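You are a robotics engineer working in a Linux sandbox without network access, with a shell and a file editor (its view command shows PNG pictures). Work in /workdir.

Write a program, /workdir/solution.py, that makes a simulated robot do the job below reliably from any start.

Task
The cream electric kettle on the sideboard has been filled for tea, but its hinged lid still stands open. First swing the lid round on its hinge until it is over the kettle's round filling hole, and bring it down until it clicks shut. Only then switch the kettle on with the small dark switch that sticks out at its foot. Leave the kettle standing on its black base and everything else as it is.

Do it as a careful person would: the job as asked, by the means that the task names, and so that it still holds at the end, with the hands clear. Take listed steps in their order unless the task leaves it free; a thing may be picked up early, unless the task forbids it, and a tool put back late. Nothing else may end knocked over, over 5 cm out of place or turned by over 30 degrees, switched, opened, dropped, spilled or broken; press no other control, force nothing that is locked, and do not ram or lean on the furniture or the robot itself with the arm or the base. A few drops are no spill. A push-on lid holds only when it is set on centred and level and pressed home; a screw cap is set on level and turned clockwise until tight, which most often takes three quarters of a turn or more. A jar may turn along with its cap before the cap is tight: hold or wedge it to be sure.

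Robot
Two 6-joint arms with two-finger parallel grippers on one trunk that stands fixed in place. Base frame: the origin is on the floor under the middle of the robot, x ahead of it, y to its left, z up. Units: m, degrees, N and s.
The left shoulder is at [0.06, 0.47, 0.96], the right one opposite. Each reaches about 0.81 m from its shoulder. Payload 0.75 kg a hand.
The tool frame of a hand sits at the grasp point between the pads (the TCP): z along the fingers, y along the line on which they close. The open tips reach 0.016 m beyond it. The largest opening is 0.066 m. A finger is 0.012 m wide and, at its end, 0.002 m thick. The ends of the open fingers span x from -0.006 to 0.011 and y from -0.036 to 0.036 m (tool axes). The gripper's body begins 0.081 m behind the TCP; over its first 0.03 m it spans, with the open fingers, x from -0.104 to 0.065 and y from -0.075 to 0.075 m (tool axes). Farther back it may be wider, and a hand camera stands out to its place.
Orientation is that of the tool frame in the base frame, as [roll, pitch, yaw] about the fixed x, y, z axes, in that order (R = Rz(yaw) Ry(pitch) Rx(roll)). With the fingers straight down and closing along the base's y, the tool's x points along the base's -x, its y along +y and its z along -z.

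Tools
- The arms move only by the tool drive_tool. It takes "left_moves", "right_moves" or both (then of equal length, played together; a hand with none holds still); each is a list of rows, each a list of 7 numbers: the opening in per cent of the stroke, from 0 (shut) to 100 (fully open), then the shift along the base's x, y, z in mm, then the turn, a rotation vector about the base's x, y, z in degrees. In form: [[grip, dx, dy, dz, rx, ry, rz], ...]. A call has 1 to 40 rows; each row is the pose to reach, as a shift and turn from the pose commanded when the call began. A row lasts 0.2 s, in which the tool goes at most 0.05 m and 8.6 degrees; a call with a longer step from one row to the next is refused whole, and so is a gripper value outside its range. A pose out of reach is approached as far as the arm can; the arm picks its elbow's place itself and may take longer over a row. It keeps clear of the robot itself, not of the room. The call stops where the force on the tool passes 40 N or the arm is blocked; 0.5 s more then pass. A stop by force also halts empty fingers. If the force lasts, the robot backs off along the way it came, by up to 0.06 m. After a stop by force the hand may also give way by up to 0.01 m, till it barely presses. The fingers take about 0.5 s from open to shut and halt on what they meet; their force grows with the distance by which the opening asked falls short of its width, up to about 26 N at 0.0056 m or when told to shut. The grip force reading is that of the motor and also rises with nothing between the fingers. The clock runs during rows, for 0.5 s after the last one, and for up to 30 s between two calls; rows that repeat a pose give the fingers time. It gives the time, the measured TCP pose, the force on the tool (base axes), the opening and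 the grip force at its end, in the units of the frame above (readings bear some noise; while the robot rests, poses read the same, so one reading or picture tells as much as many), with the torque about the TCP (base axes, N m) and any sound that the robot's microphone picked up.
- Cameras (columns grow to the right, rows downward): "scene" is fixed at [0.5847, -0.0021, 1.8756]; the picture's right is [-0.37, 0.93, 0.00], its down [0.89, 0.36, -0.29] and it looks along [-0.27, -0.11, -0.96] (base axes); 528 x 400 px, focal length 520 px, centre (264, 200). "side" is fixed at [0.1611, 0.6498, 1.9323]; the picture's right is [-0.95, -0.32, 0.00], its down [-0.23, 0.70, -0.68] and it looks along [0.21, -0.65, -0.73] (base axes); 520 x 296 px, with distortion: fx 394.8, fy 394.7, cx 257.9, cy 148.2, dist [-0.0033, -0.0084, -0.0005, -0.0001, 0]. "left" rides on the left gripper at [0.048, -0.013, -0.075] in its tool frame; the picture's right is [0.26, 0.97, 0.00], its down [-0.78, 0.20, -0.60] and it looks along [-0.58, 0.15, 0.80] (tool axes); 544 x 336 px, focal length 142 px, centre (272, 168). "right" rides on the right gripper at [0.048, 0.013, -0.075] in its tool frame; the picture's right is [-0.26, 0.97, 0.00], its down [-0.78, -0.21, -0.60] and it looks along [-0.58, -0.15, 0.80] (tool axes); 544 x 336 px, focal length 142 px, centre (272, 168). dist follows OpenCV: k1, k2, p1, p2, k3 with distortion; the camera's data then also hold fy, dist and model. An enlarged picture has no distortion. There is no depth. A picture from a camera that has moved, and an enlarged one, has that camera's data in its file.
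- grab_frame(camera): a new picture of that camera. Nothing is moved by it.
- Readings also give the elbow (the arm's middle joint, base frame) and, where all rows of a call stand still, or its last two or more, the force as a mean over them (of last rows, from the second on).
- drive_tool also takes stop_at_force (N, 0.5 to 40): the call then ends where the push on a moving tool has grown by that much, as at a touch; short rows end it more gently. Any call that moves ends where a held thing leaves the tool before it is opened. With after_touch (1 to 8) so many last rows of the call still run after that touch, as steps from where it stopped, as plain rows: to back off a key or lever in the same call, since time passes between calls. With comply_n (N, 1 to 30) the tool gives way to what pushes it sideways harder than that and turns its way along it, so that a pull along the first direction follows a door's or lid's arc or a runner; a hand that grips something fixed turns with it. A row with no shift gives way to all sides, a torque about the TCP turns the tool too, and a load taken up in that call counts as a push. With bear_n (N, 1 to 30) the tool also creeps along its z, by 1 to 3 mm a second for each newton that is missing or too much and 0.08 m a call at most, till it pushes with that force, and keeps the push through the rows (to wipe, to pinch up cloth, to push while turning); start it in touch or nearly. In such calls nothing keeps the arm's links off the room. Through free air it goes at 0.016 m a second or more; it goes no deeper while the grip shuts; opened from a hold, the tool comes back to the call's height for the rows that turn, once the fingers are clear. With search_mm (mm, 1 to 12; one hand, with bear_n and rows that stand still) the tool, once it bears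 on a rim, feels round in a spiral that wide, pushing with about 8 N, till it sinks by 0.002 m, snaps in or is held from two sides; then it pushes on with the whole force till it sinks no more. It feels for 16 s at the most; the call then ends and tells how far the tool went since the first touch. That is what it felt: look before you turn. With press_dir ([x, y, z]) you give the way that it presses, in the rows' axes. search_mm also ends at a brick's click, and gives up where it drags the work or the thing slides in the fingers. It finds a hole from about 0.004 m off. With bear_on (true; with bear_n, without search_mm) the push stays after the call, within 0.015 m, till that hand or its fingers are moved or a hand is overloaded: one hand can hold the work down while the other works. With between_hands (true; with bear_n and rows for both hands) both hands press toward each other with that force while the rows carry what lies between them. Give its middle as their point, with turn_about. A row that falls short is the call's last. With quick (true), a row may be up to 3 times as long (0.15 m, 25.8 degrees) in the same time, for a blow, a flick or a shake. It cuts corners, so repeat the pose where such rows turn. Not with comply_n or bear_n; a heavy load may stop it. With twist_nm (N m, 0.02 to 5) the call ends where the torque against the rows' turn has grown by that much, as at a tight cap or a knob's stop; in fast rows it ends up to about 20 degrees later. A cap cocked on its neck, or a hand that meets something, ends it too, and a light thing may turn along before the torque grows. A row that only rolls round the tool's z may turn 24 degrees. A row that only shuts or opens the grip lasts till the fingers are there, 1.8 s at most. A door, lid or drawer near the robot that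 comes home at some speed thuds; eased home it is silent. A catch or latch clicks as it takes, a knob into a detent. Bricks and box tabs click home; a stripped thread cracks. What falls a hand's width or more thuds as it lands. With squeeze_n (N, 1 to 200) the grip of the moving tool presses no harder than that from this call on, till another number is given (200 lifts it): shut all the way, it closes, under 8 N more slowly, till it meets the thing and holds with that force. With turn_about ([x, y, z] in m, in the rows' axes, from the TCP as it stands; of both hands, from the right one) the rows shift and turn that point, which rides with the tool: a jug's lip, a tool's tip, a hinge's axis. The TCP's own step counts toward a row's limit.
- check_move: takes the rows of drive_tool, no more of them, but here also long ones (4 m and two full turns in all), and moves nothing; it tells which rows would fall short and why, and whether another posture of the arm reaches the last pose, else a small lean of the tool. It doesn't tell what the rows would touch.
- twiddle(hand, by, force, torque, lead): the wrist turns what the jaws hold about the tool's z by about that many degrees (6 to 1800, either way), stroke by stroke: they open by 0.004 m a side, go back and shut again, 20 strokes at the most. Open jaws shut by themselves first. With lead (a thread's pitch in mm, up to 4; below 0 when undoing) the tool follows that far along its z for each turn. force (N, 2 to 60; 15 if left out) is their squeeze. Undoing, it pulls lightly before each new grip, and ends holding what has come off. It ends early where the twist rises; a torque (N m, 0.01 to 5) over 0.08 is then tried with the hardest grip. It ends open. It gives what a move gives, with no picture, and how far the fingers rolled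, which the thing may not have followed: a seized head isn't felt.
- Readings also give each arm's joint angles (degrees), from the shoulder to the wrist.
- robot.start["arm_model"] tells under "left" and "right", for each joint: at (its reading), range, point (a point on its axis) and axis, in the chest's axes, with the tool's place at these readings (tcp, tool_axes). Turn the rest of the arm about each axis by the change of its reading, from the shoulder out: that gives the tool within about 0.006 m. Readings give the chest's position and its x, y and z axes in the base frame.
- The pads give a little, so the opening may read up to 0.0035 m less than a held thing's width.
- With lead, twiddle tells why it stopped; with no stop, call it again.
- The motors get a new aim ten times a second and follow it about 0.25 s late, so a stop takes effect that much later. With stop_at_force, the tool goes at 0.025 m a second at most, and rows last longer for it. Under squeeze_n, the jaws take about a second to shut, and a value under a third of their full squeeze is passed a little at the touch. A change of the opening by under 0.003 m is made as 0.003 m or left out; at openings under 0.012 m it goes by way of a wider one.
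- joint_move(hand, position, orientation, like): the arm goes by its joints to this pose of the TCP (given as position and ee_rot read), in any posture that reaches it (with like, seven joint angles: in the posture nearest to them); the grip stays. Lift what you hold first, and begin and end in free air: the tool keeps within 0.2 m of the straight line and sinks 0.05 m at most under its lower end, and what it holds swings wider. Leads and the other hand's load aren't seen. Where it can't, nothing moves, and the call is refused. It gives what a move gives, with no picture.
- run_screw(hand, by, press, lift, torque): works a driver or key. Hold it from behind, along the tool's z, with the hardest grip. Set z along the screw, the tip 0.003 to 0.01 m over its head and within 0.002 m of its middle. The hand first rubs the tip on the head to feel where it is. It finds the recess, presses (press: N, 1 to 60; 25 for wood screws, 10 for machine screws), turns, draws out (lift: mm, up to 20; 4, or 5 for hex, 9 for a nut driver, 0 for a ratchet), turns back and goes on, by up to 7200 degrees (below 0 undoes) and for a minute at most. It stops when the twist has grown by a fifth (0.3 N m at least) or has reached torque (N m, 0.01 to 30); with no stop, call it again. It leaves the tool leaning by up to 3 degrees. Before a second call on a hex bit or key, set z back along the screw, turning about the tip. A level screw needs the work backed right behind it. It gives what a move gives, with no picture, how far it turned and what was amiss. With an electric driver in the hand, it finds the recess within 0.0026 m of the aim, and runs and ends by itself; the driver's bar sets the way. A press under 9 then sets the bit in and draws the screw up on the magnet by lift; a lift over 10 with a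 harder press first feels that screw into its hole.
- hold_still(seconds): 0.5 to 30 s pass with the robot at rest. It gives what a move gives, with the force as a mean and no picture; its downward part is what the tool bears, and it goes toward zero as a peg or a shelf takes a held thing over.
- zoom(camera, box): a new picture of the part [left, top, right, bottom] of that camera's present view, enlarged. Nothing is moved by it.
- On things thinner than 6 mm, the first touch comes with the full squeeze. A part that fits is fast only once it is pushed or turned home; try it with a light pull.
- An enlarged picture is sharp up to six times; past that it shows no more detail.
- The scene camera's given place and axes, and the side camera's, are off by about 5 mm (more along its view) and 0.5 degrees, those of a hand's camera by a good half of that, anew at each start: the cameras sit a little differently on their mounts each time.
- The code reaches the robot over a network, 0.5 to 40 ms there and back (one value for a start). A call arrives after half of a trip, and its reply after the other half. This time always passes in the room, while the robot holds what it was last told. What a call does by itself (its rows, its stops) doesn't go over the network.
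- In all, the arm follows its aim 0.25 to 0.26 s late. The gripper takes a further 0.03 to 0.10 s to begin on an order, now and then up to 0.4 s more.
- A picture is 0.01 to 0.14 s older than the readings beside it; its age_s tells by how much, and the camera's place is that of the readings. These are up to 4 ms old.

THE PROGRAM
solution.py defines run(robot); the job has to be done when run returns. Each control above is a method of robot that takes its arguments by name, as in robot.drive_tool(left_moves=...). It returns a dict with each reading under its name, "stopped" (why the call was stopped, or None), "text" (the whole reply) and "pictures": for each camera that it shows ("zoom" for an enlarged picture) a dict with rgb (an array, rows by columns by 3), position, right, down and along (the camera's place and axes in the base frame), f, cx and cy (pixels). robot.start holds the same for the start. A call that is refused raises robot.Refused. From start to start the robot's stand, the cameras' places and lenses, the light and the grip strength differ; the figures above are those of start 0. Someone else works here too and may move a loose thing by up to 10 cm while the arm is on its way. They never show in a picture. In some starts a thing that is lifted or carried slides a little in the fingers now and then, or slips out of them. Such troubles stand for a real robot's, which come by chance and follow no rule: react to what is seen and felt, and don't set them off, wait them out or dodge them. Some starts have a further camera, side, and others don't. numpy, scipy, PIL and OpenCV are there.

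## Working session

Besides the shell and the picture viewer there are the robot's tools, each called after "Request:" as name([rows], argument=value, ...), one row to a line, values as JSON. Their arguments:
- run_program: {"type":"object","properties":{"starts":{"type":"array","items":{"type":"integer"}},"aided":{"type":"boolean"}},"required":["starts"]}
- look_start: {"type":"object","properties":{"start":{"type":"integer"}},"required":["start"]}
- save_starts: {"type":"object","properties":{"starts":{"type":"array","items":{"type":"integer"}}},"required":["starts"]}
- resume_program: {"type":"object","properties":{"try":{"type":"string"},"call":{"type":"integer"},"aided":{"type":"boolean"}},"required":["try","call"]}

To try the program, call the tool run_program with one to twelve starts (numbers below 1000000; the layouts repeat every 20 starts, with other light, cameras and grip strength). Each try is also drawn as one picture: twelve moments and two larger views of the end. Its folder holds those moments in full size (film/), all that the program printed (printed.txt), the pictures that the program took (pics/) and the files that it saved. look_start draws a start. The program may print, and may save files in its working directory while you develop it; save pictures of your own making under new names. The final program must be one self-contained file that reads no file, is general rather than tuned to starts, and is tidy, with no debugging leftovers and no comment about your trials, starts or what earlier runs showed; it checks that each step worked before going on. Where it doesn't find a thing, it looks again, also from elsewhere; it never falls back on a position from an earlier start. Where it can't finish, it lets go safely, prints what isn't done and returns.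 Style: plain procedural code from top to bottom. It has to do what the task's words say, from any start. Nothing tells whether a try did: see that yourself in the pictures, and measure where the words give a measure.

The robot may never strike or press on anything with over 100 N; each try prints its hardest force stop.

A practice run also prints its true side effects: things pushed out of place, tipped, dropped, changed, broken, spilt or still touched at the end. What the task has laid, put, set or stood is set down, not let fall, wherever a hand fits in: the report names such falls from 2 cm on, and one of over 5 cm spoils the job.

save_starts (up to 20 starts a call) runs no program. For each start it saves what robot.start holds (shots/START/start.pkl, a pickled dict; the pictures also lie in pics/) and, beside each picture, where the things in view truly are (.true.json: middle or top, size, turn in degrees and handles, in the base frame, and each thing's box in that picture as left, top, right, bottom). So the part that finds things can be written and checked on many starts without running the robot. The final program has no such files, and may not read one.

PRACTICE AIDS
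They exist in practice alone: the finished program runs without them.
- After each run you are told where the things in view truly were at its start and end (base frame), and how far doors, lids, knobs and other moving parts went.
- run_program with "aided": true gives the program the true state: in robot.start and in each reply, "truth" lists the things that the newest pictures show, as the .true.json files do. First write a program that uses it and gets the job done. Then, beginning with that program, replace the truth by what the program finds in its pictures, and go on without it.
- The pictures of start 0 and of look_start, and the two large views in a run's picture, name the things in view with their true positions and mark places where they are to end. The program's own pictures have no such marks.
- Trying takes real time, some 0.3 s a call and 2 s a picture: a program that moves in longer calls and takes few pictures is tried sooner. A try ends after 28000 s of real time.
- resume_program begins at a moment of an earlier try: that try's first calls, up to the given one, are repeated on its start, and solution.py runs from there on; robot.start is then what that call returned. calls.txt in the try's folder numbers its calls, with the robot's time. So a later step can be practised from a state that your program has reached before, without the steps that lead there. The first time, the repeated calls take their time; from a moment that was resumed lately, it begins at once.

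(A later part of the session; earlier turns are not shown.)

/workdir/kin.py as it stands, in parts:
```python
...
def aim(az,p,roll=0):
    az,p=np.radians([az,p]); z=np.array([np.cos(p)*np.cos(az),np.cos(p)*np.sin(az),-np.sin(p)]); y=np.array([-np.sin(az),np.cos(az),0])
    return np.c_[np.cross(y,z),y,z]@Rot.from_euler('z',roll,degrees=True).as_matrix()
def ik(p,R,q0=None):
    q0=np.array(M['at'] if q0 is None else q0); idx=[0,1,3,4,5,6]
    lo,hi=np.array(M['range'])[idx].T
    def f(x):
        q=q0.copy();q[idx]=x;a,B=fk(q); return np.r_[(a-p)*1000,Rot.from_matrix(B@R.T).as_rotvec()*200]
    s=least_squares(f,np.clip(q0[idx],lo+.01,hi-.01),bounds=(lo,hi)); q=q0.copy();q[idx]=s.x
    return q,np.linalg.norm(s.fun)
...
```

```bash
cd /workdir; cat > model.py <<'E'
import numpy as np, cv2
from scipy.spatial.transform import Rotation as Rot
P0=dict(base_r=0.086,base_h=0.022,skirt_r=0.078,skirt_h=0.032,r0=0.076,bulge=0.001,r1=0.059,wall=0.004,top=0.212,
 spout=0.02,spout_w=22.,spout_h=0.025,ga=0.,gw=0.012,g0=0.05,g1=0.155,
 h_r=0.011,h_y=0.129,h_top=0.192,h_bot=0.07,h_bend=0.025,h_drop=0.0,
 lid_r=0.059,lid_cut=0.046,lid_lo=-0.003,lid_hi=0.002,dome=0.010,lip=0.008,lip_r=0.052,knob_r=0.011,knob_y=0.0126,knob_z=0.0226,
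 p0=0.10,p1=0.127,pw=0.012,pz=0.042,pt=0.005,sw=0.005,sz=0.040)
NONE,BODY,DARK,LID,PADDLE,HAND=range(6)
def quads(grid):
    return np.stack([grid[:-1,:-1],grid[:-1,1:],grid[1:,1:],grid[1:,:-1]],2).reshape(-1,4,3)
def lathe(profile,angles=np.linspace(0,2*np.pi,41)):
    r,z=np.array(profile,float).T[:,:,None]
    return np.stack([r*np.cos(angles),r*np.sin(angles),z+0*angles],-1)
def bar(r0,r1,w,z0,z1):
    ring=[(-w,z0),(w,z0),(w,z1),(-w,z1),(-w,z0)]
    g=[[(r0,0,(z0+z1)/2)]*5]+[[(r,y,z) for y,z in ring] for r in np.linspace(r0,r1,5)]+[[(r1,0,(z0+z1)/2)]*5]
    return quads(np.array(g))
def turn(axis,deg): return Rot.from_euler(axis,deg,degrees=True).as_matrix()
def mesh(P,lid=82,sw=0):
    g=type('g',(),P); parts=[]
    parts.append((quads(lathe([(g.base_r,0),(g.base_r,g.base_h),(g.skirt_r,g.base_h),(g.skirt_r,g.skirt_h),(g.r0,g.skirt_h)])),DARK))
    def radius(z):
        t=(z-g.skirt_h)/(g.top-g.skirt_h); return g.r0+(g.r1-g.r0)*t+4*g.bulge*t*(1-t)
    zs=np.r_[np.linspace(g.skirt_h,g.top-0.03,11),np.linspace(g.top-0.024,g.top,5)]
    ang=np.linspace(0,2*np.pi,73)
    body=lathe([(radius(z),z) for z in zs]+[(g.r1-g.wall,g.top)],ang)
    body[...,1]+=g.spout*np.exp(-((np.degrees(ang)-90)/g.spout_w)**2)*np.clip(1-(g.top-body[...,2])/g.spout_h,0,1)**2
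    parts.append((quads(body),BODY))
    z=np.linspace(g.g0,g.g1,9)[:,None]; a=np.radians(180+g.ga)+np.linspace(-1,1,4)*g.gw/radius(z)
    gauge=np.stack([radius(z)*np.cos(a),radius(z)*np.sin(a),z+0*a],-1)
    parts.append((quads(gauge),DARK))
    b=np.linspace(0,np.pi/2,5); B=g.h_bend
    path=np.vstack([np.c_[np.linspace(-radius(g.h_top),-g.h_y+B,5)[:-1],g.h_top-g.h_drop*np.arange(4)/4],
       np.c_[-g.h_y+B-B*np.sin(b),g.h_top-g.h_drop-B+B*np.cos(b)],
       np.c_[np.full(4,-g.h_y),np.linspace(g.h_top-g.h_drop-B,g.h_bot+B,6)[1:-1]],
       np.c_[-g.h_y+B-B*np.cos(b),g.h_bot+B-B*np.sin(b)],
       np.c_[np.linspace(-g.h_y+B,-radius(g.h_bot),4)[1:],np.full(3,g.h_bot)]])
    t=np.gradient(path,axis=0); t/=np.linalg.norm(t,axis=1)[:,None]; c=np.linspace(0,2*np.pi,13)
    tube=np.stack([g.h_r*np.cos(c)+0*path[:,:1],path[:,:1]+g.h_r*np.sin(c)*t[:,1:],path[:,1:]-g.h_r*np.sin(c)*t[:,:1]],-1)
    parts.append((quads(tube),DARK))
    R=g.lid_r
    disc=lathe([(0,-g.lip),(.02,-g.lip),(.035,-g.lip),(g.lip_r,-g.lip),(g.lip_r,g.lid_lo),(R,g.lid_lo),(R,g.lid_hi)]+[(R*k,g.lid_hi+g.dome*(1-k*k)) for k in (.8,.6,.3,0)])
    disc[...,1]=np.minimum(disc[...,1],g.lid_cut)
    kz=g.knob_z
    knob=lathe([(.005,.010),(.005,kz-.004),(g.knob_r,kz-.003),(g.knob_r,kz+.003),(0,kz+.005)],c)+[0,g.knob_y,0]
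    parts.append(((np.vstack([quads(disc),quads(knob)])+[0,0.062,0])@turn('x',lid).T+[0,-0.062,0.215],LID))
    pad=np.vstack([bar(0.075,g.p0,g.sw,g.sz-0.005,g.sz),bar(g.p0,g.p1,g.pw,g.pz-g.pt,g.pz)])
    pad=((pad-[0.0727,0,0.038])@turn('y',sw).T+[0.0727,0,0.038])@turn('z',210).T
    parts.append((pad,PADDLE))
    F=np.vstack([q for q,_ in parts]); lab=np.concatenate([np.full(len(q),k) for q,k in parts])
    bias=np.concatenate([np.full(len(q),0.012 if i==2 else 0) for i,(q,k) in enumerate(parts)])
    return F,lab,bias
def project(cam,X):
    Y=(X-cam['p'])@cam['R']; return Y[...,:2]/np.maximum(Y[...,2:],1e-3)*cam['f']+cam['c'],Y[...,2]
def render(cam,M,shape):
    F,lab,bias=M; uv,d=project(cam,F); mid=F.mean(1)
    n=np.cross(F[:,2]-F[:,0],F[:,3]-F[:,1]); facing=((cam['p']-mid)*n).sum(1)>0
    dist=np.linalg.norm(mid-cam['p'],axis=1)-bias*facing
    lab=np.where((lab==BODY)&~facing,DARK,lab)
    idx=np.full(shape,-1,np.int32); pts=np.round(uv*16).astype(np.int32); ok=d.min(1)>0.02
    for i in np.argsort(-dist):
        if ok[i]: cv2.fillConvexPoly(idx,pts[i],int(i),8,4)
    return idx,np.r_[lab,NONE][idx],np.r_[d.mean(1),9.][idx]
SHADE=np.array([0,1,-1,-1,-1,0],np.float32)
def tone(rgb):
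    a=rgb.astype(np.float32); return cv2.GaussianBlur(np.log(np.maximum(2*a[...,0]-a[...,2],0)+25),(0,0),1.0)
def outline(cam,M,shape,hidden=None):
    idx,lab,depth=render(cam,M,shape)
    s=cv2.GaussianBlur(SHADE[lab],(0,0),1.2)
    gx,gy=cv2.Sobel(s,cv2.CV_32F,1,0),cv2.Sobel(s,cv2.CV_32F,0,1); S=SHADE[lab]
    out=[]
    for dx,dy in ((1,0),(0,1)):
        v,u=np.nonzero(S[:shape[0]-dy,:shape[1]-dx]!=S[dy:,dx:])
        k=(np.abs(gx[v,u])>np.abs(gy[v,u]))==bool(dx); v,u=v[k],u[k]
        near=depth[v+dy,u+dx]<depth[v,u]; vv,uu=v+dy*near,u+dx*near
        out.append(np.c_[u+dx/2,v+dy/2,gx[v,u],gy[v,u],depth[vv,uu],idx[vv,uu],lab[vv,uu],np.abs(S[v,u]-S[v+dy,u+dx])])
    E=np.vstack(out); m=np.hypot(E[:,2],E[:,3]); k=(m>1)&(E[:,0]>4)&(E[:,1]>4)&(E[:,0]<shape[1]-5)&(E[:,1]<shape[0]-5)
    if hidden is not None: k&=~hidden[E[:,1].astype(int),E[:,0].astype(int)]
    E,m=E[k],m[k]
    uv=E[:,:2]; X=(np.c_[(uv-cam['c'])/cam['f'],np.ones(len(E))]*E[:,4:5])@cam['R'].T+cam['p']
    return dict(uv=uv,n=E[:,2:4]/m[:,None],X=X,face=E[:,5].astype(int),lab=E[:,6].astype(int),step=E[:,7])
def match(T,e,reach):
    s=np.arange(-reach-1,reach+2.); xy=(e['uv'][:,None]+s[:,None]*e['n'][:,None]).astype(np.float32)
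    prof=cv2.remap(T,xy[...,0],xy[...,1],cv2.INTER_LINEAR,borderMode=cv2.BORDER_REPLICATE)
    g=(prof[:,2:]-prof[:,:-2])/2; s=s[1:-1]
    peak=(g[:,1:-1]>=g[:,2:])&(g[:,1:-1]>g[:,:-2])
    sc=np.where(peak,np.minimum(g[:,1:-1],0.15)*np.exp(-(s[1:-1]/reach)**2),0)
    j=sc.argmax(1)+1; i=np.arange(len(j)); a,b,c=g[i,j-1],g[i,j],g[i,j+1]
    off=s[j]+np.clip(0.5*(a-c)/np.minimum(a-2*b+c,-1e-6),-.5,.5)
    return off,np.where(sc.max(1)>0,np.clip((b-0.02)/0.08,0,1),0)
def moved(cam,x,c):
    R=Rot.from_rotvec(x[3:]).as_matrix(); return dict(cam,p=c+R@(cam['p']-c)+x[:3],R=R@cam['R'])
def jac(cam,e,c):
    u0=project(cam,e['X'])[0]
    return np.stack([((project(moved(cam,d*1e-5,c),e['X'])[0]-u0)*e['n']).sum(1)/1e-5 for d in np.eye(6)],1)
def fit(cam,T,M,sig,c,hidden=None,reaches=(24,16,10,6,4,3)):
    tot=np.zeros(6)
    for reach in reaches:
        e=outline(cam,M,T.shape,hidden); off,w=match(T,e,reach); J=jac(cam,e,c); x=np.zeros(6)
        for k in range(8):
            r=off-J@x; W=w/(1+(r/max(reach/(2+k),0.7))**2)**2/(reach*4)
            x=np.linalg.solve(J.T@(J*W[:,None])+np.diag(1/sig**2),J.T@(W*off)-tot/sig**2)
        cam=moved(cam,x,c); tot+=x
    e=outline(cam,M,T.shape,hidden); off,w=match(T,e,4); e.update(off=off,w=w)
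    return cam,e
def camof(p,K):
    return dict(p=np.array(p['position'])-K,R=np.c_[p['right'],p['down'],p['along']],f=p['f'],c=np.array([p['cx'],p['cy']])-0.5)
def fingers(p,cam0,width):
    # cam0: camera in the tool frame
    m=np.zeros(p['rgb'].shape[:2],np.uint8)
    for s in (-1,1):
        X=np.array([(x,s*(width/2+y),z) for xs,ys,z in (((-.008,.013),(-.001,.005),.018),((-.018,.024),(-.001,.034),-.04),((-.018,.024),(-.001,.034),-.068)) for x in xs for y in ys])
        uv,_=project(dict(cam0,f=p['f'],c=np.array([p['cx'],p['cy']])),X)
        cv2.fillConvexPoly(m,cv2.convexHull(uv.astype(np.int32)),1)
    return cv2.dilate(m,np.ones((9,9),np.uint8))>0
def draw(rgb,e,hidden=None,k=1):
    im=(255*(rgb[:,:,::-1]/255)**0.7).astype(np.uint8)
    if hidden is not None: im[hidden]=im[hidden]*[1,.7,.7]+[0,0,0]
    im=cv2.resize(im,None,fx=k,fy=k,interpolation=cv2.INTER_CUBIC)
    for (u,v),o,w in zip(e['uv'],e['off'],e['w']):
        im[int((v+.5)*k),int((u+.5)*k)]=(0,255,0) if abs(o)<1.5 and w>.2 else (0,0,255)
    return im
def sheet(ims,cols,name='v.png'):
    h=max(i.shape[0] for i in ims); w=max(i.shape[1] for i in ims)
    ims=[np.pad(i,((0,h-i.shape[0]),(0,w-i.shape[1]),(0,0))) for i in ims]
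    while len(ims)%cols: ims.append(ims[0]*0)
    cv2.imwrite('/workdir/'+name,np.vstack([np.hstack(ims[i:i+cols]) for i in range(0,len(ims),cols)]))
E
cat > data.py <<'E'
import pickle,re
from model import *
def load():
    D=[]
    for run in ['005_start0','005_start2','005_start5','005_start19','003_start7']:
        L=pickle.load(open(f'/workdir/runs/{run}/log.pkl','rb')); last=None
        for tag,r in L:
            t={t['name']:t for t in r.get('truth',[])}
            if 'left_position' in r:
                last=r
                if 'kettle lid' in t: K=np.array(t['kettle lid']['pivot'])+[0,.062,-.215]; lid=t['kettle lid']['now']; sw=t['kettle switch']['now']
            if 'zoom' not in r['pictures']: continue
            p=r['pictures']['zoom']; hand=tag.endswith('left')
            if not hand and not tag.startswith('start'): continue
            if tag.startswith(('sw','behind')): continue
            d=dict(name=run[4:]+tag,rgb=p['rgb'],cam=camof(p,K),lid=lid,sw=sw,hand=hand,hidden=None)
            if hand:
                R=Rot.from_euler('xyz',last['left_ee_rot'],degrees=True).as_matrix(); tcp=np.array(last['left_position'])-K
                c0=dict(p=(d['cam']['p']-tcp)@R,R=R.T@d['cam']['R']); d['c0']=c0; d['tcp']=tcp; d['Rt']=R
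                d['hidden']=fingers(p,c0,last['left_grip_width'])
            D.append(d)
    for s in (3,7):
        z=pickle.load(open(f'/workdir/runs/002_start{s}/zooms.pkl','rb')); K=np.array(z['truth']['kettle lid']['pivot'])+[0,.062,-.215]
        for c in ('scene','side'): D.append(dict(name=f'z{s}{c}',rgb=z[c]['rgb'],cam=camof(z[c],K),lid=82,sw=0,hand=False,hidden=None))
    for d in D:
        d['T']=tone(d['rgb']); d['cam0']=d['cam']
        d['sig']=np.array([.02]*3+[.08]*3) if d['hand'] else np.array([.006]*3+[.009]*3)
    return D
if __name__=='__main__':
    import time
    D=load(); ims=[]; t0=time.time()
    for d in D:
        d['cam'],e=fit(d['cam'],d['T'],mesh(P0,d['lid'],d['sw']),d['sig'],d['cam']['p'],d['hidden'])
        if re.search('start2|z[37]s',d['name']): ims.append(draw(d['rgb'],e,d['hidden']))
    print(len(D),time.time()-t0); sheet(ims[:12],4)
E
python3 data.py
```

```text
48 3.165858745574951
```

View /workdir/v.png

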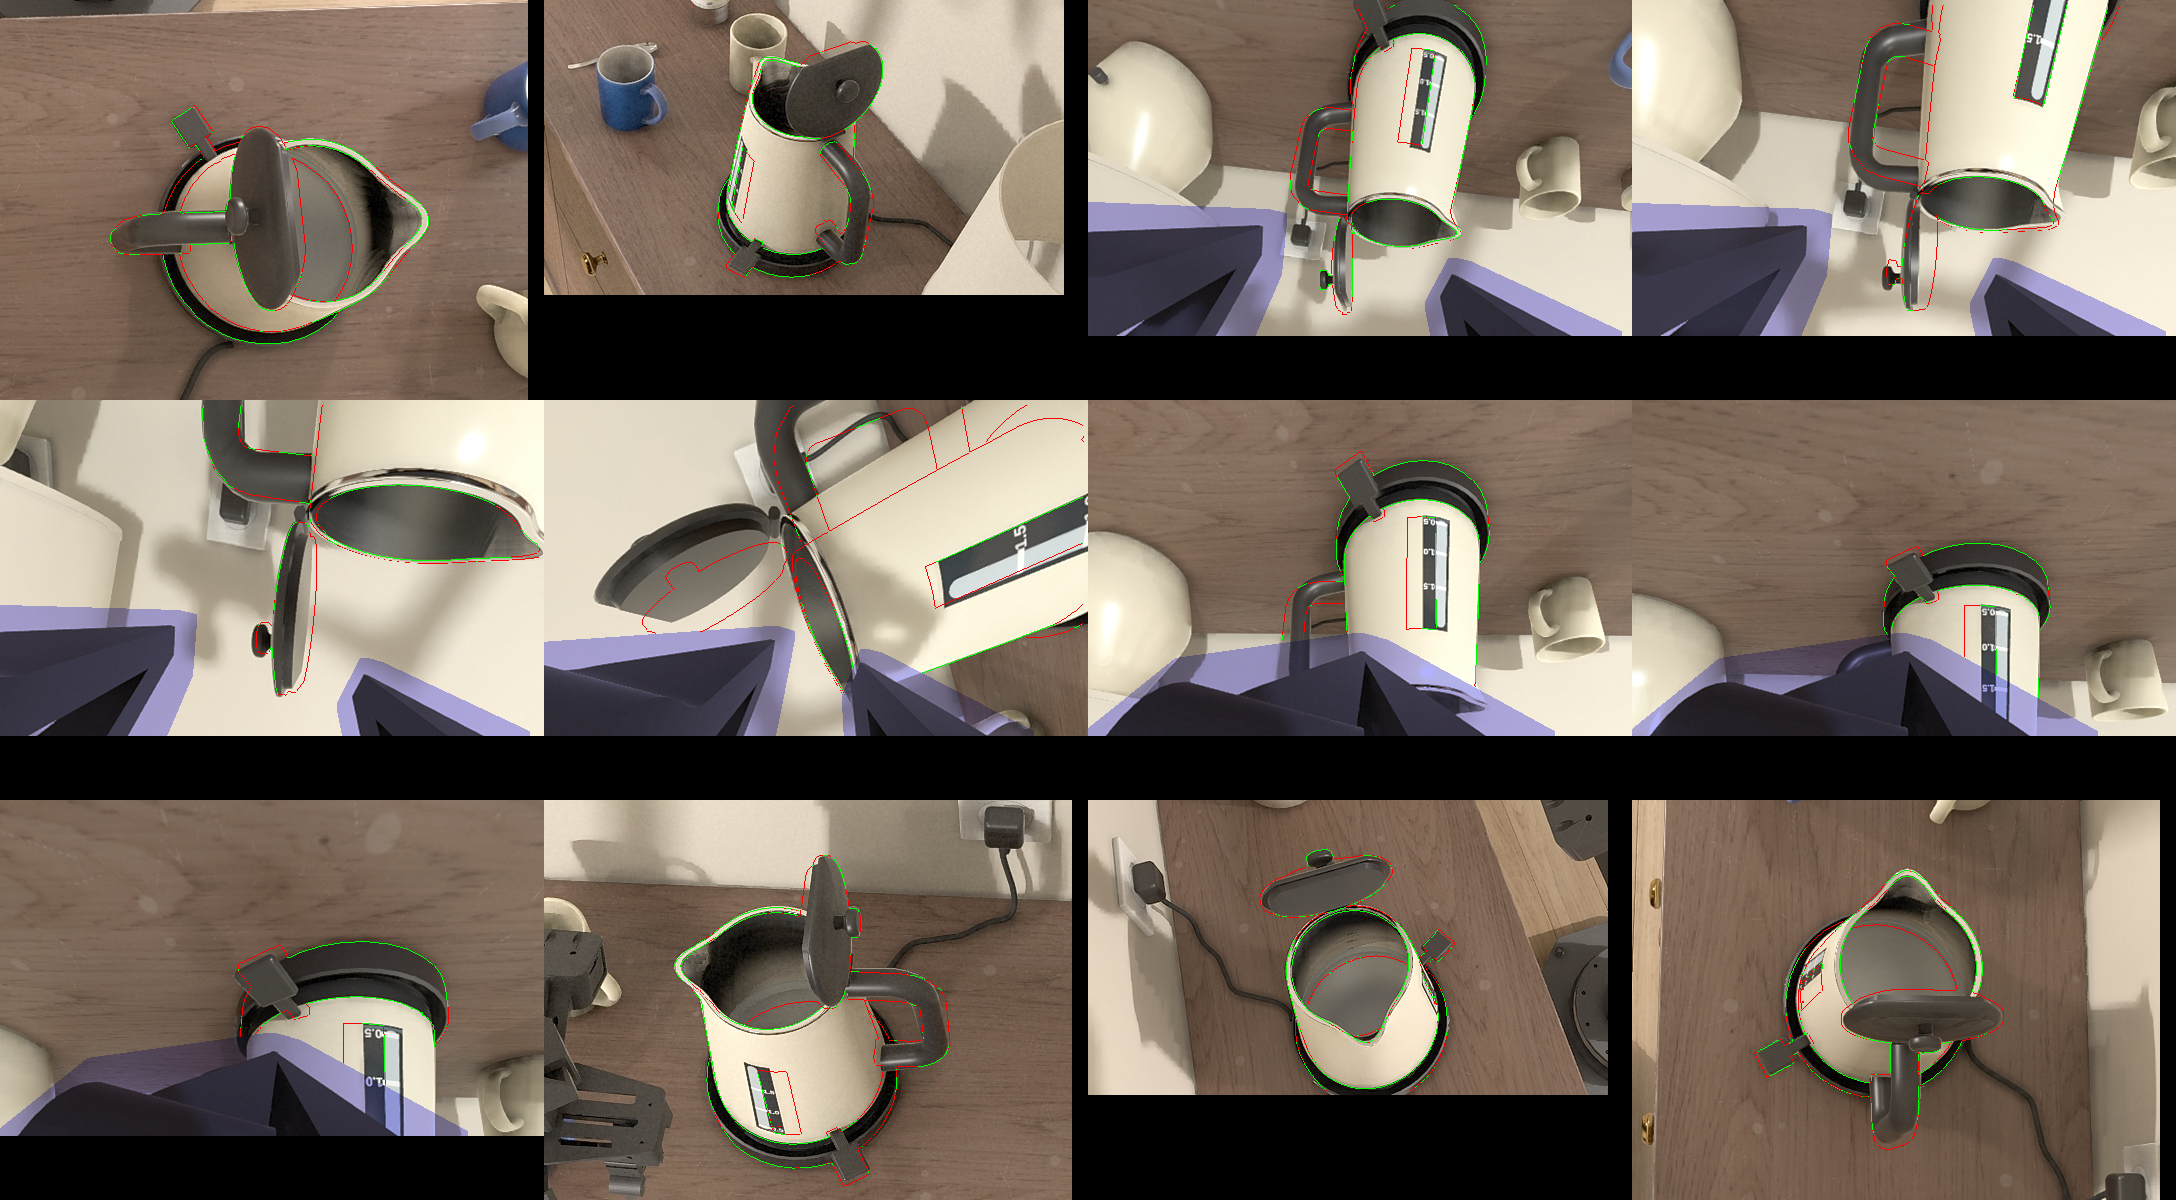

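```bash
cd /workdir; python3 - <<'E'
s=open('model.py').read()
s=s.replace("(g.skirt_r,g.skirt_h),(g.r0,g.skirt_h)]","(g.skirt_r,g.skirt_h),(g.r0,g.skirt_h),(0.05,g.skirt_h),(0.025,g.skirt_h),(0,g.skirt_h)]").replace("ga=0.","ga=-10.")
s=s.replace("(((-.008,.013),(-.001,.005),.018),((-.018,.024),(-.001,.034),-.04),((-.018,.024),(-.001,.034),-.068))","(((-.007,.011),(0,.003),.016),((-.014,.017),(0,.03),-.04),((-.014,.017),(0,.03),-.068))")
open('model.py','w').write(s)
E
cat > shape.py <<'E'
from data import *
import json
D=load(); P=dict(P0); fixed=('top','skirt_r','base_h')
names=[k for k in P if k not in fixed]; unit=np.array([1. if k in('ga','spout_w') else 1e-3 for k in names])
for it,reach in enumerate([10,10,8,8,6,6,5,5,4,4,3,3,3,3]):
    H=np.eye(len(names))*0.5; b=np.zeros(len(names)); cache={}; qs=[]
    for d in D:
        key=(d['lid'],d['sw'])
        if key not in cache:
            M=mesh(P,*key); cache[key]=M,[(mesh(dict(P,**{k:P[k]+u*.01}),*key)[0]-M[0])*100 for k,u in zip(names,unit)]
        M,dM=cache[key]
        best=None
        starts=[d['cam']]
        if it in(0,3,6): starts=[d['cam'],d['cam0']]+([moved(d['cam0'],np.r_[0,0,0,np.random.randn(3)*.05],d['cam0']['p']) for _ in range(4)] if d['hand'] else [])
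        for c in starts:
            c,e=fit(c,d['T'],M,d['sig'],c['p'],d['hidden'],(24,16,10,6,4) if len(starts)>1 else (reach,4))
            q=np.mean((abs(e['off'])<1.5)&(e['w']>.2))
            if best is None or q>best[0]: best=q,c,e
        d['q'],d['cam'],d['e']=best; qs.append(d['q'])
        cam=d['cam']; e=outline(cam,M,d['T'].shape,d['hidden']); off,w=match(d['T'],e,reach)
        if d['q']<0.3: continue
        Jc=jac(cam,e,cam['p']); u0=project(cam,e['X'])[0]
        # weight the quad's corners by nearness in the picture
        cu=project(cam,M[0][e['face']])[0]; cw=1/(np.linalg.norm(cu-e['uv'][:,None],axis=2)+.3)**2; cw/=cw.sum(1,keepdims=True)
        Js=np.stack([((project(cam,e['X']+(m[e['face']]*cw[...,None]).sum(1)*.01)[0]-u0)*e['n']).sum(1)*100 for m in dM],1)
        W=w/(1+(off/(reach/2))**2)**2/20
        dev=np.r_[cam['p']-d['cam0']['p'],Rot.from_matrix(cam['R']@d['cam0']['R'].T).as_rotvec()]
        A=Jc.T@(Jc*W[:,None])+np.diag(1/d['sig']**2); B=Jc.T@(Js*W[:,None]); g=Jc.T@(W*off)-dev/d['sig']**2
        H+=Js.T@(Js*W[:,None])-B.T@np.linalg.solve(A,B); b+=Js.T@(W*off)-B.T@np.linalg.solve(A,g)
    x=np.linalg.solve(H,b)
    for k,u,v in zip(names,unit,x): P[k]+=u*v
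    print(it,np.round([np.mean(qs),np.min(qs),abs(x).max()],2))
print({k:round(float(v),4) for k,v in P.items()}); json.dump(P,open('P.json','w'))
for d in D:
    if d['hand']:
        c=d['cam']; Rt=c['R']@d['c0']['R'].T; tcp=c['p']-Rt@d['c0']['p']
        print(d['name'],round(d['q'],2),np.round((tcp-d['tcp'])*1000),np.round(Rot.from_matrix(Rt@d['Rt'].T).as_rotvec(degrees=True),1))
sheet([draw(d['rgb'],d['e'],d['hidden']) for d in D if re.search('start2|z[37]s',d['name'])][:12],4)
E
python3 shape.py
```

```text
0 [0.58 0.13 3.16]
1 [0.7  0.14 4.53]
2 [0.75 0.13 3.16]
3 [0.81 0.15 1.55]
4 [0.83 0.15 0.61]
5 [0.83 0.15 0.56]
6 [0.84 0.27 0.53]
7 [0.85 0.5  0.58]
8 [0.85 0.53 0.54]
9 [0.85 0.53 0.71]
10 [0.85 0.53 0.55]
11 [0.85 0.53 0.6 ]
12 [0.85 0.54 0.62]
13 [0.85 0.54 0.58]
{'base_r': 0.0886, 'base_h': 0.022, 'skirt_r': 0.078, 'skirt_h': 0.0326, 'r0': 0.0788, 'bulge': 0.0009, 'r1': 0.0596, 'wall': 0.004, 'top': 0.212, 'spout': 0.0216, 'spout_w': 18.6528, 'spout_h': 0.0333, 'ga': -11.9202, 'gw': 0.0118, 'g0': 0.0506, 'g1': 0.1598, 'h_r': 0.0109, 'h_y': 0.1243, 'h_top': 0.193, 'h_bot': 0.0562, 'h_bend': 0.0314, 'h_drop': -0.0034, 'lid_r': 0.0581, 'lid_cut': 0.038, 'lid_lo': -0.0009, 'lid_hi': 0.0021, 'dome': 0.0068, 'lip': 0.0059, 'lip_r': 0.0527, 'knob_r': 0.0106, 'knob_y': 0.0127, 'knob_z': 0.0232, 'p0': 0.097, 'p1': 0.1254, 'pw': 0.012, 'pz': 0.0386, 'pt': 0.0027, 'sw': 0.0046, 'sz': 0.0409}
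start0A_left 0.83 [ 2.  2. -5.] [ 0.4 -0.9  0.6]
start0B_left 0.85 [ 4.  2. -4.] [ 0.4 -0.6  0.4]
start0C_left 0.86 [ 5.  4. -1.] [-0.  -0.5 -0.2]
start0D_left 0.84 [ 6.  3. -4.] [ 0.1 -0.7  0.2]
start0E_left 0.89 [ 4.  1. -6.] [ 0.4 -1.1  0.5]
start0F_left 0.93 [ 6.  4. -4.] [ 0.1 -0.7  0.7]
start0G_left 0.91 [ 5.  3. -4.] [ 0.4 -0.8  0.8]
start2A_left 0.88 [ 6.  5. -4.] [ 2.4  0.5 -2.4]
start2B_left 0.87 [ 8.  5. -4.] [ 2.7  0.4 -1.5]
start2C_left 0.85 [10.  9. -0.] [ 2.8 -0.2 -0.4]
start2D_left 0.85 [12. 11. -3.] [ 2.7 -0.5  0.1]
start2E_left 0.9 [ 6.  4. -6.] [ 2.4  0.4 -2.2]
start2F_left 0.92 [ 8.  5. -5.] [ 2.1  0.6 -1.8]
start2G_left 0.85 [ 9.  6. -4.] [ 2.   0.8 -1.8]
start5A_left 0.88 [  2.  15. -11.] [-1.6  4.3  3.9]
start5B_left 0.82 [  6.  17. -11.] [-2.2  4.1  4.6]
start5C_left 0.65 [16. 19. -8.] [-3.3  2.9  7.2]
start5D_left 0.54 [16. 22. -2.] [-3.7  1.8  4.6]
start5E_left 0.9 [  2.  14. -10.] [-1.2  3.7  4.9]
start5F_left 0.94 [ 6. 18. -8.] [-1.4  3.3  6.1]
start5G_left 0.89 [ 6. 18. -8.] [-1.4  3.1  6.4]
start19A_left 0.87 [-4. -2.  2.] [ 1.7 -3.4 -0.9]
start19B_left 0.88 [-7. -6.  4.] [ 1.9 -3.6 -1.6]
start19C_left 0.84 [-10.  -8.   4.] [ 2.2 -3.1 -3.1]
start19D_left 0.84 [ -8. -13.   1.] [ 2.6 -3.4 -3.3]
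start19E_left 0.91 [-3. -5.  1.] [ 1.9 -3.9 -1.6]
start19F_left 0.95 [-2. -6.  3.] [ 1.5 -3.7 -2.3]
start19G_left 0.9 [-3. -6.  2.] [ 1.9 -3.1 -2.8]
start7look_left 0.89 [-2.  1. -0.] [ 2.6 -0.8  0.1]
start7pre_left 0.79 [-2.  0. -1.] [ 2.3 -1.1  1.5]
start7press_left 0.6 [ 4. -1.  1.] [ 3.6  1.8 -1. ]
start7up_left 0.59 [ 3. -2. -1.] [ 3.4  0.4 -1. ]
start7back_left 0.85 [-3.  1. -0.] [ 2.8 -1.3  0. ]
start7down_left 0.89 [ 0.  3. -0.] [ 2.6 -1.3 -0.2]
start7over_left 0.78 [1. 1. 0.] [ 2.6 -0.8  0.7]
start7off_left 0.89 [2. 1. 0.] [ 2.8 -0.5  0.2]
```

View /workdir/v.png

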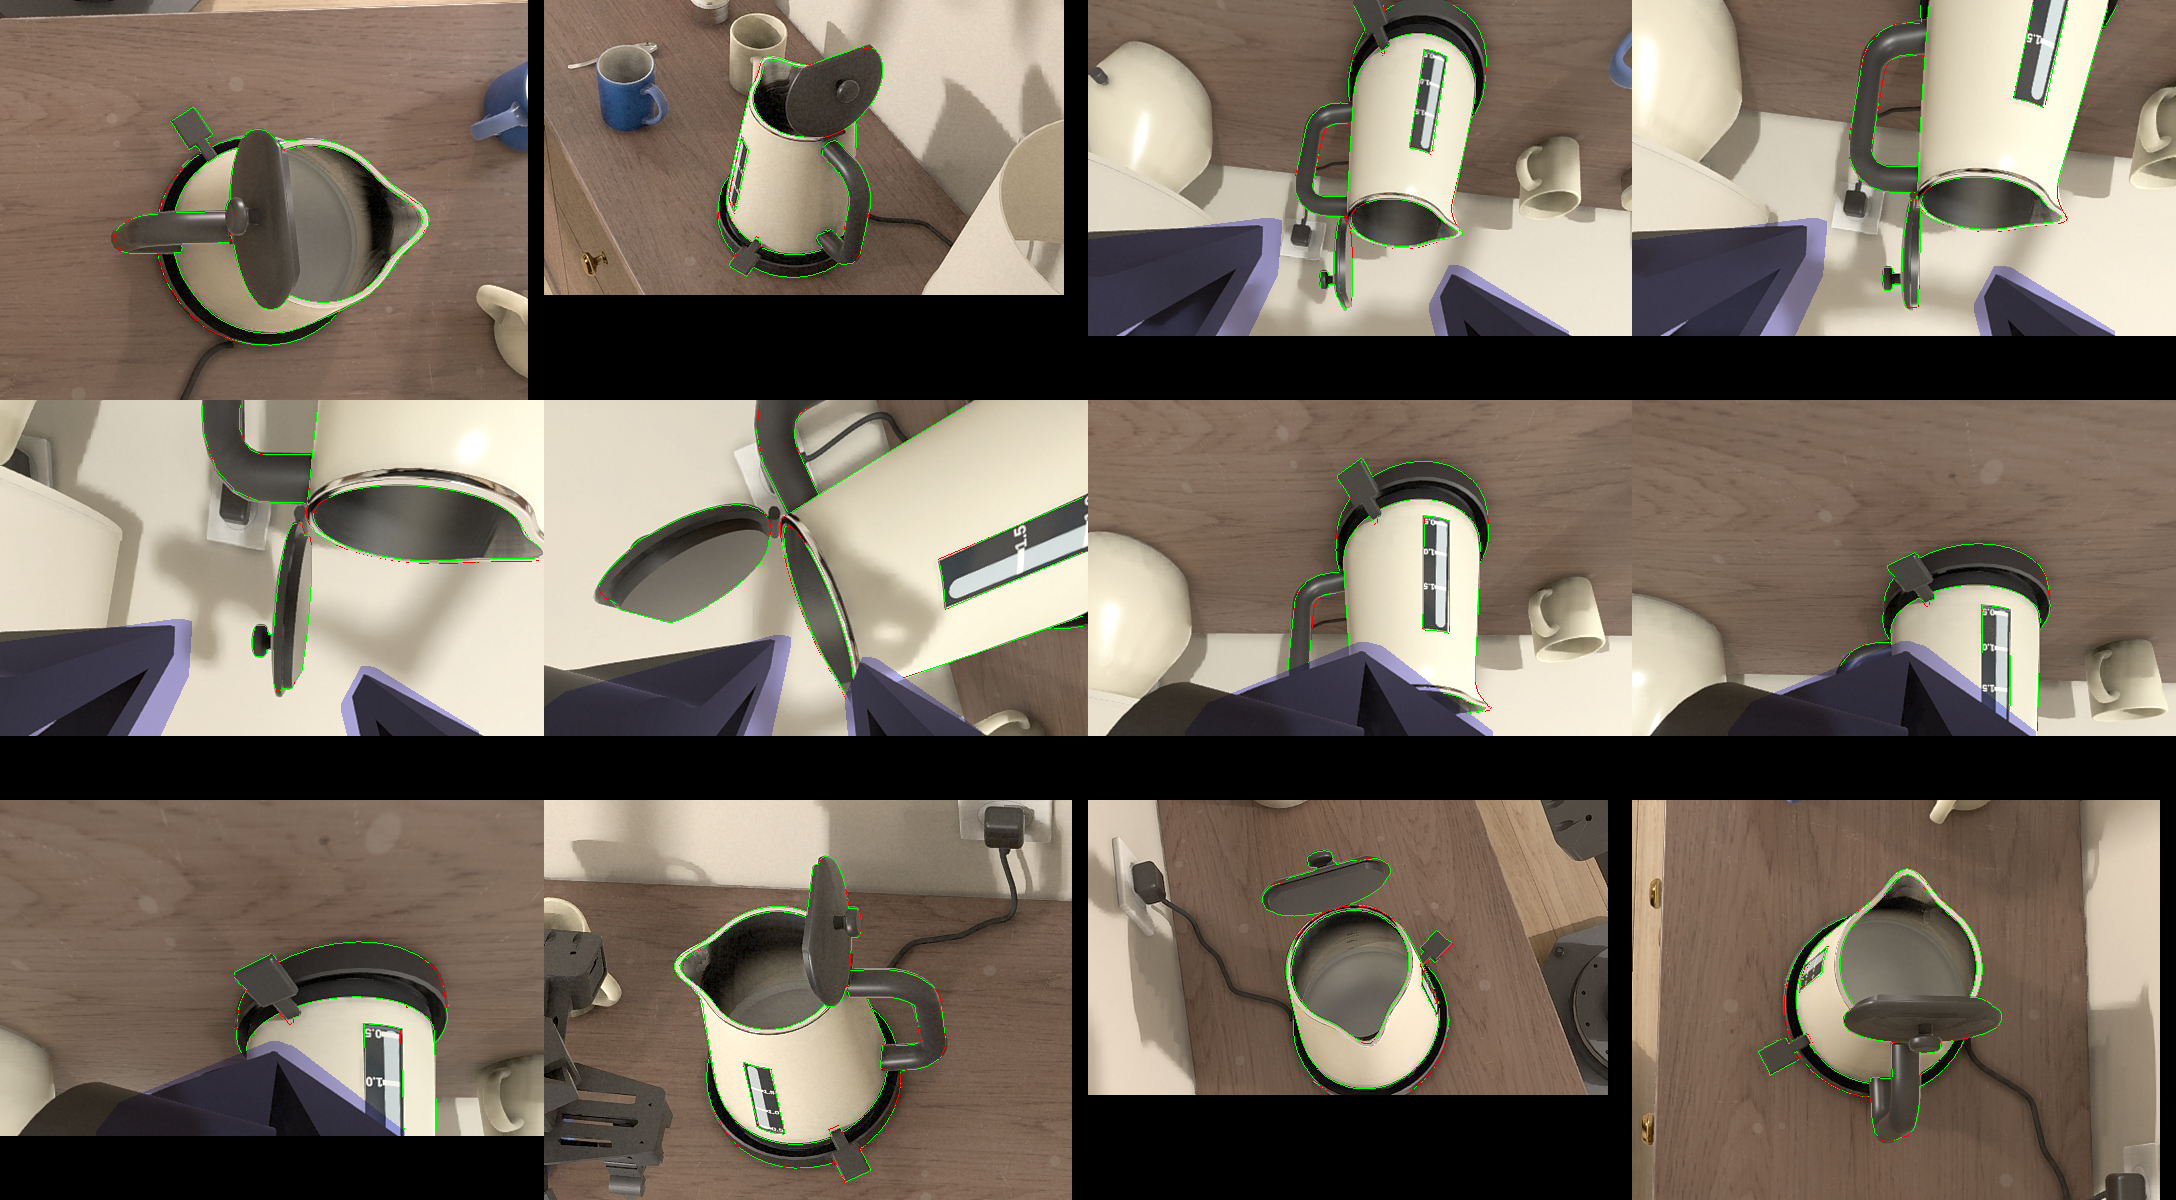

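```bash
cd /workdir; cat > tips.py <<'E'
import pickle
from model import *
np.set_printoptions(precision=1,suppress=True)
ims=[]
for s in range(20):
    d=pickle.load(open(f'shots/{s}/start.pkl','rb')); p=d['pictures']['left']
    R=Rot.from_euler('xyz',d['left_ee_rot'],degrees=True).as_matrix(); c=camof(p,np.zeros(3))
    c0=dict(c,p=(c['p']-d['left_position'])@R,R=R.T@c['R']); print(s,c0['p']*1000,np.round(c0['R'][:,2]*1000),d['left_grip_width'],end=' | ' if s%2==0 else '\n')
    im=cv2.resize((255*(p['rgb'][100:180,200:340,::-1]/255)**.5).astype(np.uint8),None,fx=3,fy=3,interpolation=cv2.INTER_CUBIC)
    for y in(-1,1):
        for x in (-.006,.011):
            uv,_=project(c0,np.array([x,y*.033,.016])); cv2.circle(im,tuple(np.round((uv-[200,100]+.5)*3).astype(int)),2,(0,255,0),-1)
            uv,_=project(dict(c0,p=np.array([.048,-.013,-.075])),np.array([x,y*.033,.016])); cv2.circle(im,tuple(np.round((uv-[200,100]+.5)*3).astype(int)),2,(0,0,255),-1)
    ims.append(im)
sheet(ims[:12],4)
E
python3 tips.py
```

```text
0 [ 49.1 -13.1 -75. ] [-578.  153.  802.] 0.0659 | 1 [ 47.6 -12.8 -75.4] [-577.  150.  803.] 0.0659
2 [ 47.5 -13.5 -75.6] [-575.  152.  804.] 0.066 | 3 [ 47.2 -12.9 -76. ] [-576.  153.  803.] 0.0659
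4 [ 48.7 -13.  -75.3] [-577.  151.  803.] 0.066 | 5 [ 48.4 -13.9 -75.9] [-578.  155.  801.] 0.066
6 [ 49.3 -12.8 -75.5] [-578.  154.  802.] 0.0659 | 7 [ 47.4 -12.  -75.7] [-578.  152.  802.] 0.0659
8 [ 47.5 -12.2 -75.6] [-578.  153.  802.] 0.0661 | 9 [ 48.  -13.7 -75.7] [-578.  153.  802.] 0.066
10 [ 49.  -13.1 -75.2] [-576.  154.  803.] 0.0659 | 11 [ 48.6 -13.5 -75.5] [-576.  153.  803.] 0.0659
12 [ 48.7 -13.4 -75.4] [-576.  152.  803.] 0.066 | 13 [ 48.5 -12.5 -75.2] [-578.  153.  802.] 0.0659
14 [ 49.4 -13.  -75.8] [-578.  151.  802.] 0.0661 | 15 [ 48.9 -13.6 -75.5] [-576.  154.  803.] 0.066
16 [ 48.2 -13.8 -75.6] [-578.  150.  802.] 0.066 | 17 [ 48.5 -11.8 -75.7] [-577.  153.  802.] 0.066
18 [ 47.8 -13.9 -75.7] [-576.  151.  803.] 0.066 | 19 [ 48.8 -12.8 -75.6] [-576.  152.  803.] 0.0661
```

View /workdir/v.png

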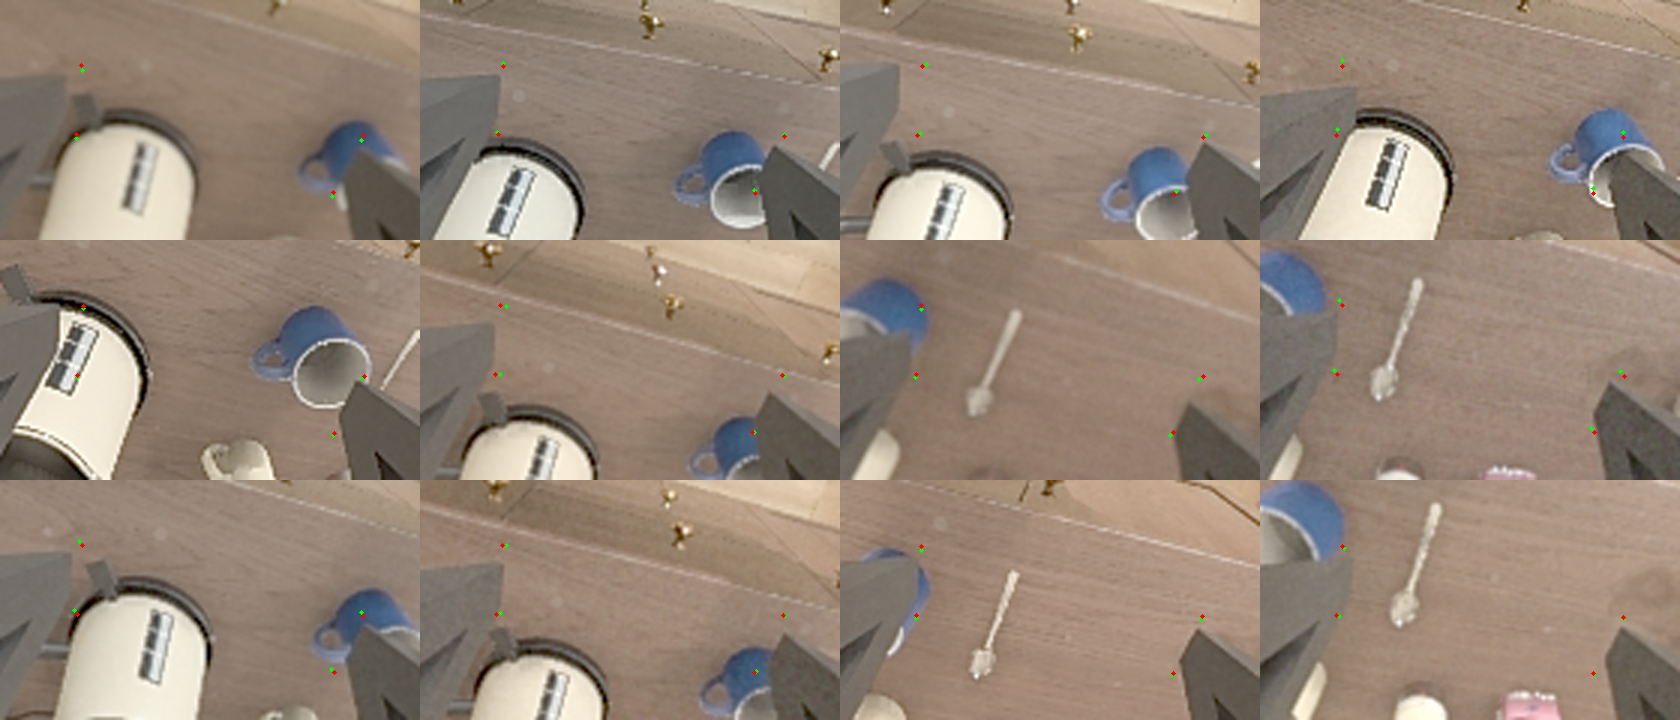

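```bash
cd /workdir; cat > path.py <<'E'
from kin import *
np.set_printoptions(precision=1,suppress=True,formatter={'float':lambda x:'%6.1f'%x})
def on(th,s=.078,u=-.033,n=0):
    t=np.radians(th); return np.array([u,-.062+s*np.cos(t)-n*np.sin(t),.215+s*np.sin(t)+n*np.cos(t)])
W=[('view',(-.21,-.02,.35),(-10,45,0)),('half',(-.19,-.04,.33),(-15,25,86)),('pp',on(82,u=-.16),(-15,15,172)),('pre',on(82,u=-.095),(-15,15,172)),('in',on(82),(-15,15,172))]
W+=[(t,on(t),(-15,15,90+t)) for t in (70,58,45,32)]+[('exit',(-.058,.018,.24),(-15,15,105)),('out',(-.10,.022,.24),(-15,15,105))]
W+=[('abv',(-.10,.02,.29),(-25,40,0)),('abv2',(-.032,.015,.26),(-25,40,0)),('press',(-.032,.015,.22),(-25,40,0))]
W+=[('E',(-.17,-.06,.24),(-5,50,0)),('F',(-.115,-.06,.13),(-5,50,0)),('G',(-.099,-.057,.09),(-5,50,0)),('H',(-.099,-.057,.062),(-5,50,0)),('I',(-.099,-.057,.03),(-5,50,0))]
for K in [(0.52,0.108,.8),(0.57,0.058,.8)]:
    q=None
    for n,p,o in W:
        R=aim(*o); q,e=ik(np.array(K)+p-.016*R[:,2],R,q); print('%6s'%n,q[[0,1,3,4,5,6]],round(e,1))
E
python3 path.py; python3 -c "
import pickle
for s in range(20):
    p=pickle.load(open(f'shots/{s}/start.pkl','rb'))['pictures']
    print(s,p['side'].get('model'),p['side'].get('dist',[0])[0],'dist' in p['scene'],'dist' in p['left'],end='; ')"
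```

```text
  view [  74.3    2.5   78.7  -40.5   78.7   65.2] 0.0
  half [  77.0    0.7   96.6  -65.5   61.6   -1.4] 0.0
    pp [  74.6    6.1  104.1  -85.0   56.8  -67.4] 0.0
   pre [  65.5   10.1   98.8  -86.5   48.3  -69.9] 0.0
    in [  57.9   15.3   91.2  -86.1   41.2  -73.8] 0.0
    70 [  56.7   13.2   95.2  -88.4   40.0  -59.2] 0.0
    58 [  55.5   11.5   99.1  -91.4   38.9  -43.7] 0.0
    45 [  54.4   10.3  103.0  -95.4   38.0  -26.2] 0.0
    32 [  53.4    9.8  106.5  -99.9   37.6   -8.1] 0.0
  exit [  55.3    7.0  114.0 -104.2   40.2   15.6] 0.0
   out [  61.0    2.8  119.7 -101.5   45.2   16.1] 0.0
   abv [  52.3   -2.6   99.0  -32.0   41.6   43.3] 0.0
  abv2 [  44.9    7.3   92.5  -27.0   35.0   35.7] 0.0
 press [  44.9    9.1   98.0  -32.8   28.7   42.6] 0.0
     E [  69.7   15.7   79.6  -38.2   69.9   73.4] 0.0
     F [  63.2   25.0   86.8  -43.0   53.2   80.2] 0.0
     G [  61.3   29.0   88.4  -46.0   48.0   83.6] 0.0
     H [  61.3   31.7   89.8  -48.8   45.2   87.8] 0.0
     I [  61.3   35.1   90.9  -52.4   42.4   92.7] 0.0
  view [  69.7   16.2   60.1  -38.3   79.7   58.5] 0.0
  half [  71.9   12.5   81.1  -62.8   58.7   -7.8] 0.0
    pp [  70.0   17.4   88.2  -82.8   52.9  -73.6] 0.0
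   pre [  62.4   22.4   80.5  -81.5   46.0  -78.5] 0.0
    in [  56.0   28.9   69.9  -77.3   40.6  -86.0] 0.0
    70 [  55.0   26.3   75.0  -80.1   39.1  -70.5] 0.0
    58 [  54.0   24.2   79.7  -83.5   37.7  -54.5] 0.0
    45 [  52.9   22.7   84.4  -87.7   36.5  -36.5] 0.0
    32 [  52.1   21.9   88.3  -92.4   35.7  -18.1] 0.0
  exit [  53.6   18.6   97.0  -98.7   37.6    7.6] 0.0
   out [  58.2   14.1  103.9  -98.7   42.0   10.3] 0.0
   abv [  51.1   10.8   82.1  -28.9   44.1   39.1] 0.0
  abv2 [  44.9   21.2   72.5  -23.6   40.6   31.5] 0.0
 press [  44.9   22.3   78.5  -27.7   34.1   36.5] 0.0
     E [  66.3   30.3   56.6  -35.8   74.6   65.3] 0.0
     F [  60.8   38.5   63.5  -38.2   59.2   70.4] 0.0
     G [  59.2   42.1   64.9  -39.9   54.3   72.6] 0.0
     H [  59.2   44.2   66.6  -41.8   51.4   75.7] 0.0
     I [  59.2   47.0   67.9  -44.1   48.5   79.3] 0.0
0 radial -0.0033 False False; 1 radial -0.0033 False False; 2 radial -0.0033 False False; 3 radial -0.0033 False False; 4 radial -0.0033 False False; 5 radial -0.0033 False False; 6 radial -0.0033 False False; 7 radial -0.0033 False False; 8 radial -0.0033 False False; 9 radial -0.0033 False False; 10 radial -0.0033 False False; 11 radial -0.0033 False False; 12 radial -0.0033 False False; 13 radial -0.0033 False False; 14 radial -0.0033 False False; 15 radial -0.0033 False False; 16 radial -0.0033 False False; 17 radial -0.0033 False False; 18 radial -0.0033 False False; 19 radial -0.0033 False False; 
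```

```bash
cd /workdir; python3 - <<'E'
s=open('model.py').read()
s=s.replace("h_drop=0.0,","h_drop=0.0,h_sl=0.004,h_b2=0.0,").replace("ga=-10.","ga=-12.").replace("bar(0.075,","bar(0.0785,").replace("h_bot=0.07","h_bot=0.057").replace("lid_cut=0.046","lid_cut=0.038").replace("r0=0.076","r0=0.0785").replace("base_r=0.086","base_r=0.0885").replace("g1=0.155","g1=0.16").replace("h_y=0.129","h_y=0.124").replace("pz=0.042","pz=0.040")
s=s.replace("    t=np.gradient(path","    path[:,0]-=g.h_sl*(path[:,1]-.125)/.07*np.clip((-path[:,0]-.08)/.04,0,1); path[-8:,1]+=g.h_b2*np.clip((path[-8:,0]+.125)/.05,0,1); global PATH; PATH=path\n    t=np.gradient(path")
open('model.py','w').write(s)
s=open('shape.py').read()
s=s.replace("for d in D:\n    if d['hand']:","import model; mesh(P); print(np.round(model.PATH*1000,1).tolist())\nfor d in D:\n    if d['hand'] and d['q']<.8:").replace("'start2|z[37]s'","'start5[ACDG]|7press|7up|start5start|7over'").replace("[:12],4","[:8],4")
open('shape.py','w').write(s)
E
python3 shape.py | tail -12
```

```text
10 [0.88 0.64 0.65]
11 [0.88 0.63 0.64]
12 [0.88 0.63 0.65]
13 [0.88 0.63 0.68]
{'base_r': 0.0885, 'base_h': 0.022, 'skirt_r': 0.078, 'skirt_h': 0.0326, 'r0': 0.0789, 'bulge': 0.0009, 'r1': 0.0595, 'wall': 0.0039, 'top': 0.212, 'spout': 0.0216, 'spout_w': 18.8302, 'spout_h': 0.0371, 'ga': -11.9183, 'gw': 0.0118, 'g0': 0.0507, 'g1': 0.1599, 'h_r': 0.0106, 'h_y': 0.1249, 'h_top': 0.1934, 'h_bot': 0.063, 'h_bend': 0.0268, 'h_drop': -0.003, 'h_sl': -0.0038, 'h_b2': -0.0102, 'lid_r': 0.0582, 'lid_cut': 0.038, 'lid_lo': -0.0009, 'lid_hi': 0.0021, 'dome': 0.0067, 'lip': 0.006, 'lip_r': 0.0527, 'knob_r': 0.0107, 'knob_y': 0.0126, 'knob_z': 0.023, 'p0': 0.0974, 'p1': 0.1254, 'pw': 0.0121, 'pz': 0.0383, 'pt': 0.0024, 'sw': 0.0043, 'sz': 0.0397}
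[[-61.8, 193.4], [-70.9, 194.1], [-80.0, 194.9], [-88.2, 195.6], [-96.3, 196.4], [-105.7, 194.3], [-113.9, 188.5], [-119.9, 179.8], [-122.5, 169.5], [-123.4, 153.6], [-124.2, 137.7], [-125.1, 121.7], [-126.0, 105.8], [-126.8, 89.8], [-125.3, 79.6], [-119.8, 69.8], [-110.6, 62.1], [-99.6, 57.8], [-91.7, 56.2], [-83.7, 54.6], [-76.1, 53.0]]
start5C_left 0.63 [22. 24. -2.] [-3.   5.5  4.8]
start5D_left 0.79 [17. 24. -3.] [-4.4  1.7  5.5]
start7pre_left 0.79 [-0.  1. -2.] [ 2.3 -1.3  1.4]
start7press_left 0.64 [ 4. -1.  1.] [ 3.6  1.4 -0.6]
start7up_left 0.64 [ 3. -2. -1.] [ 3.5  0.1 -0.9]
start7over_left 0.78 [1. 1. 1.] [ 2.6 -0.7  0.3]
```

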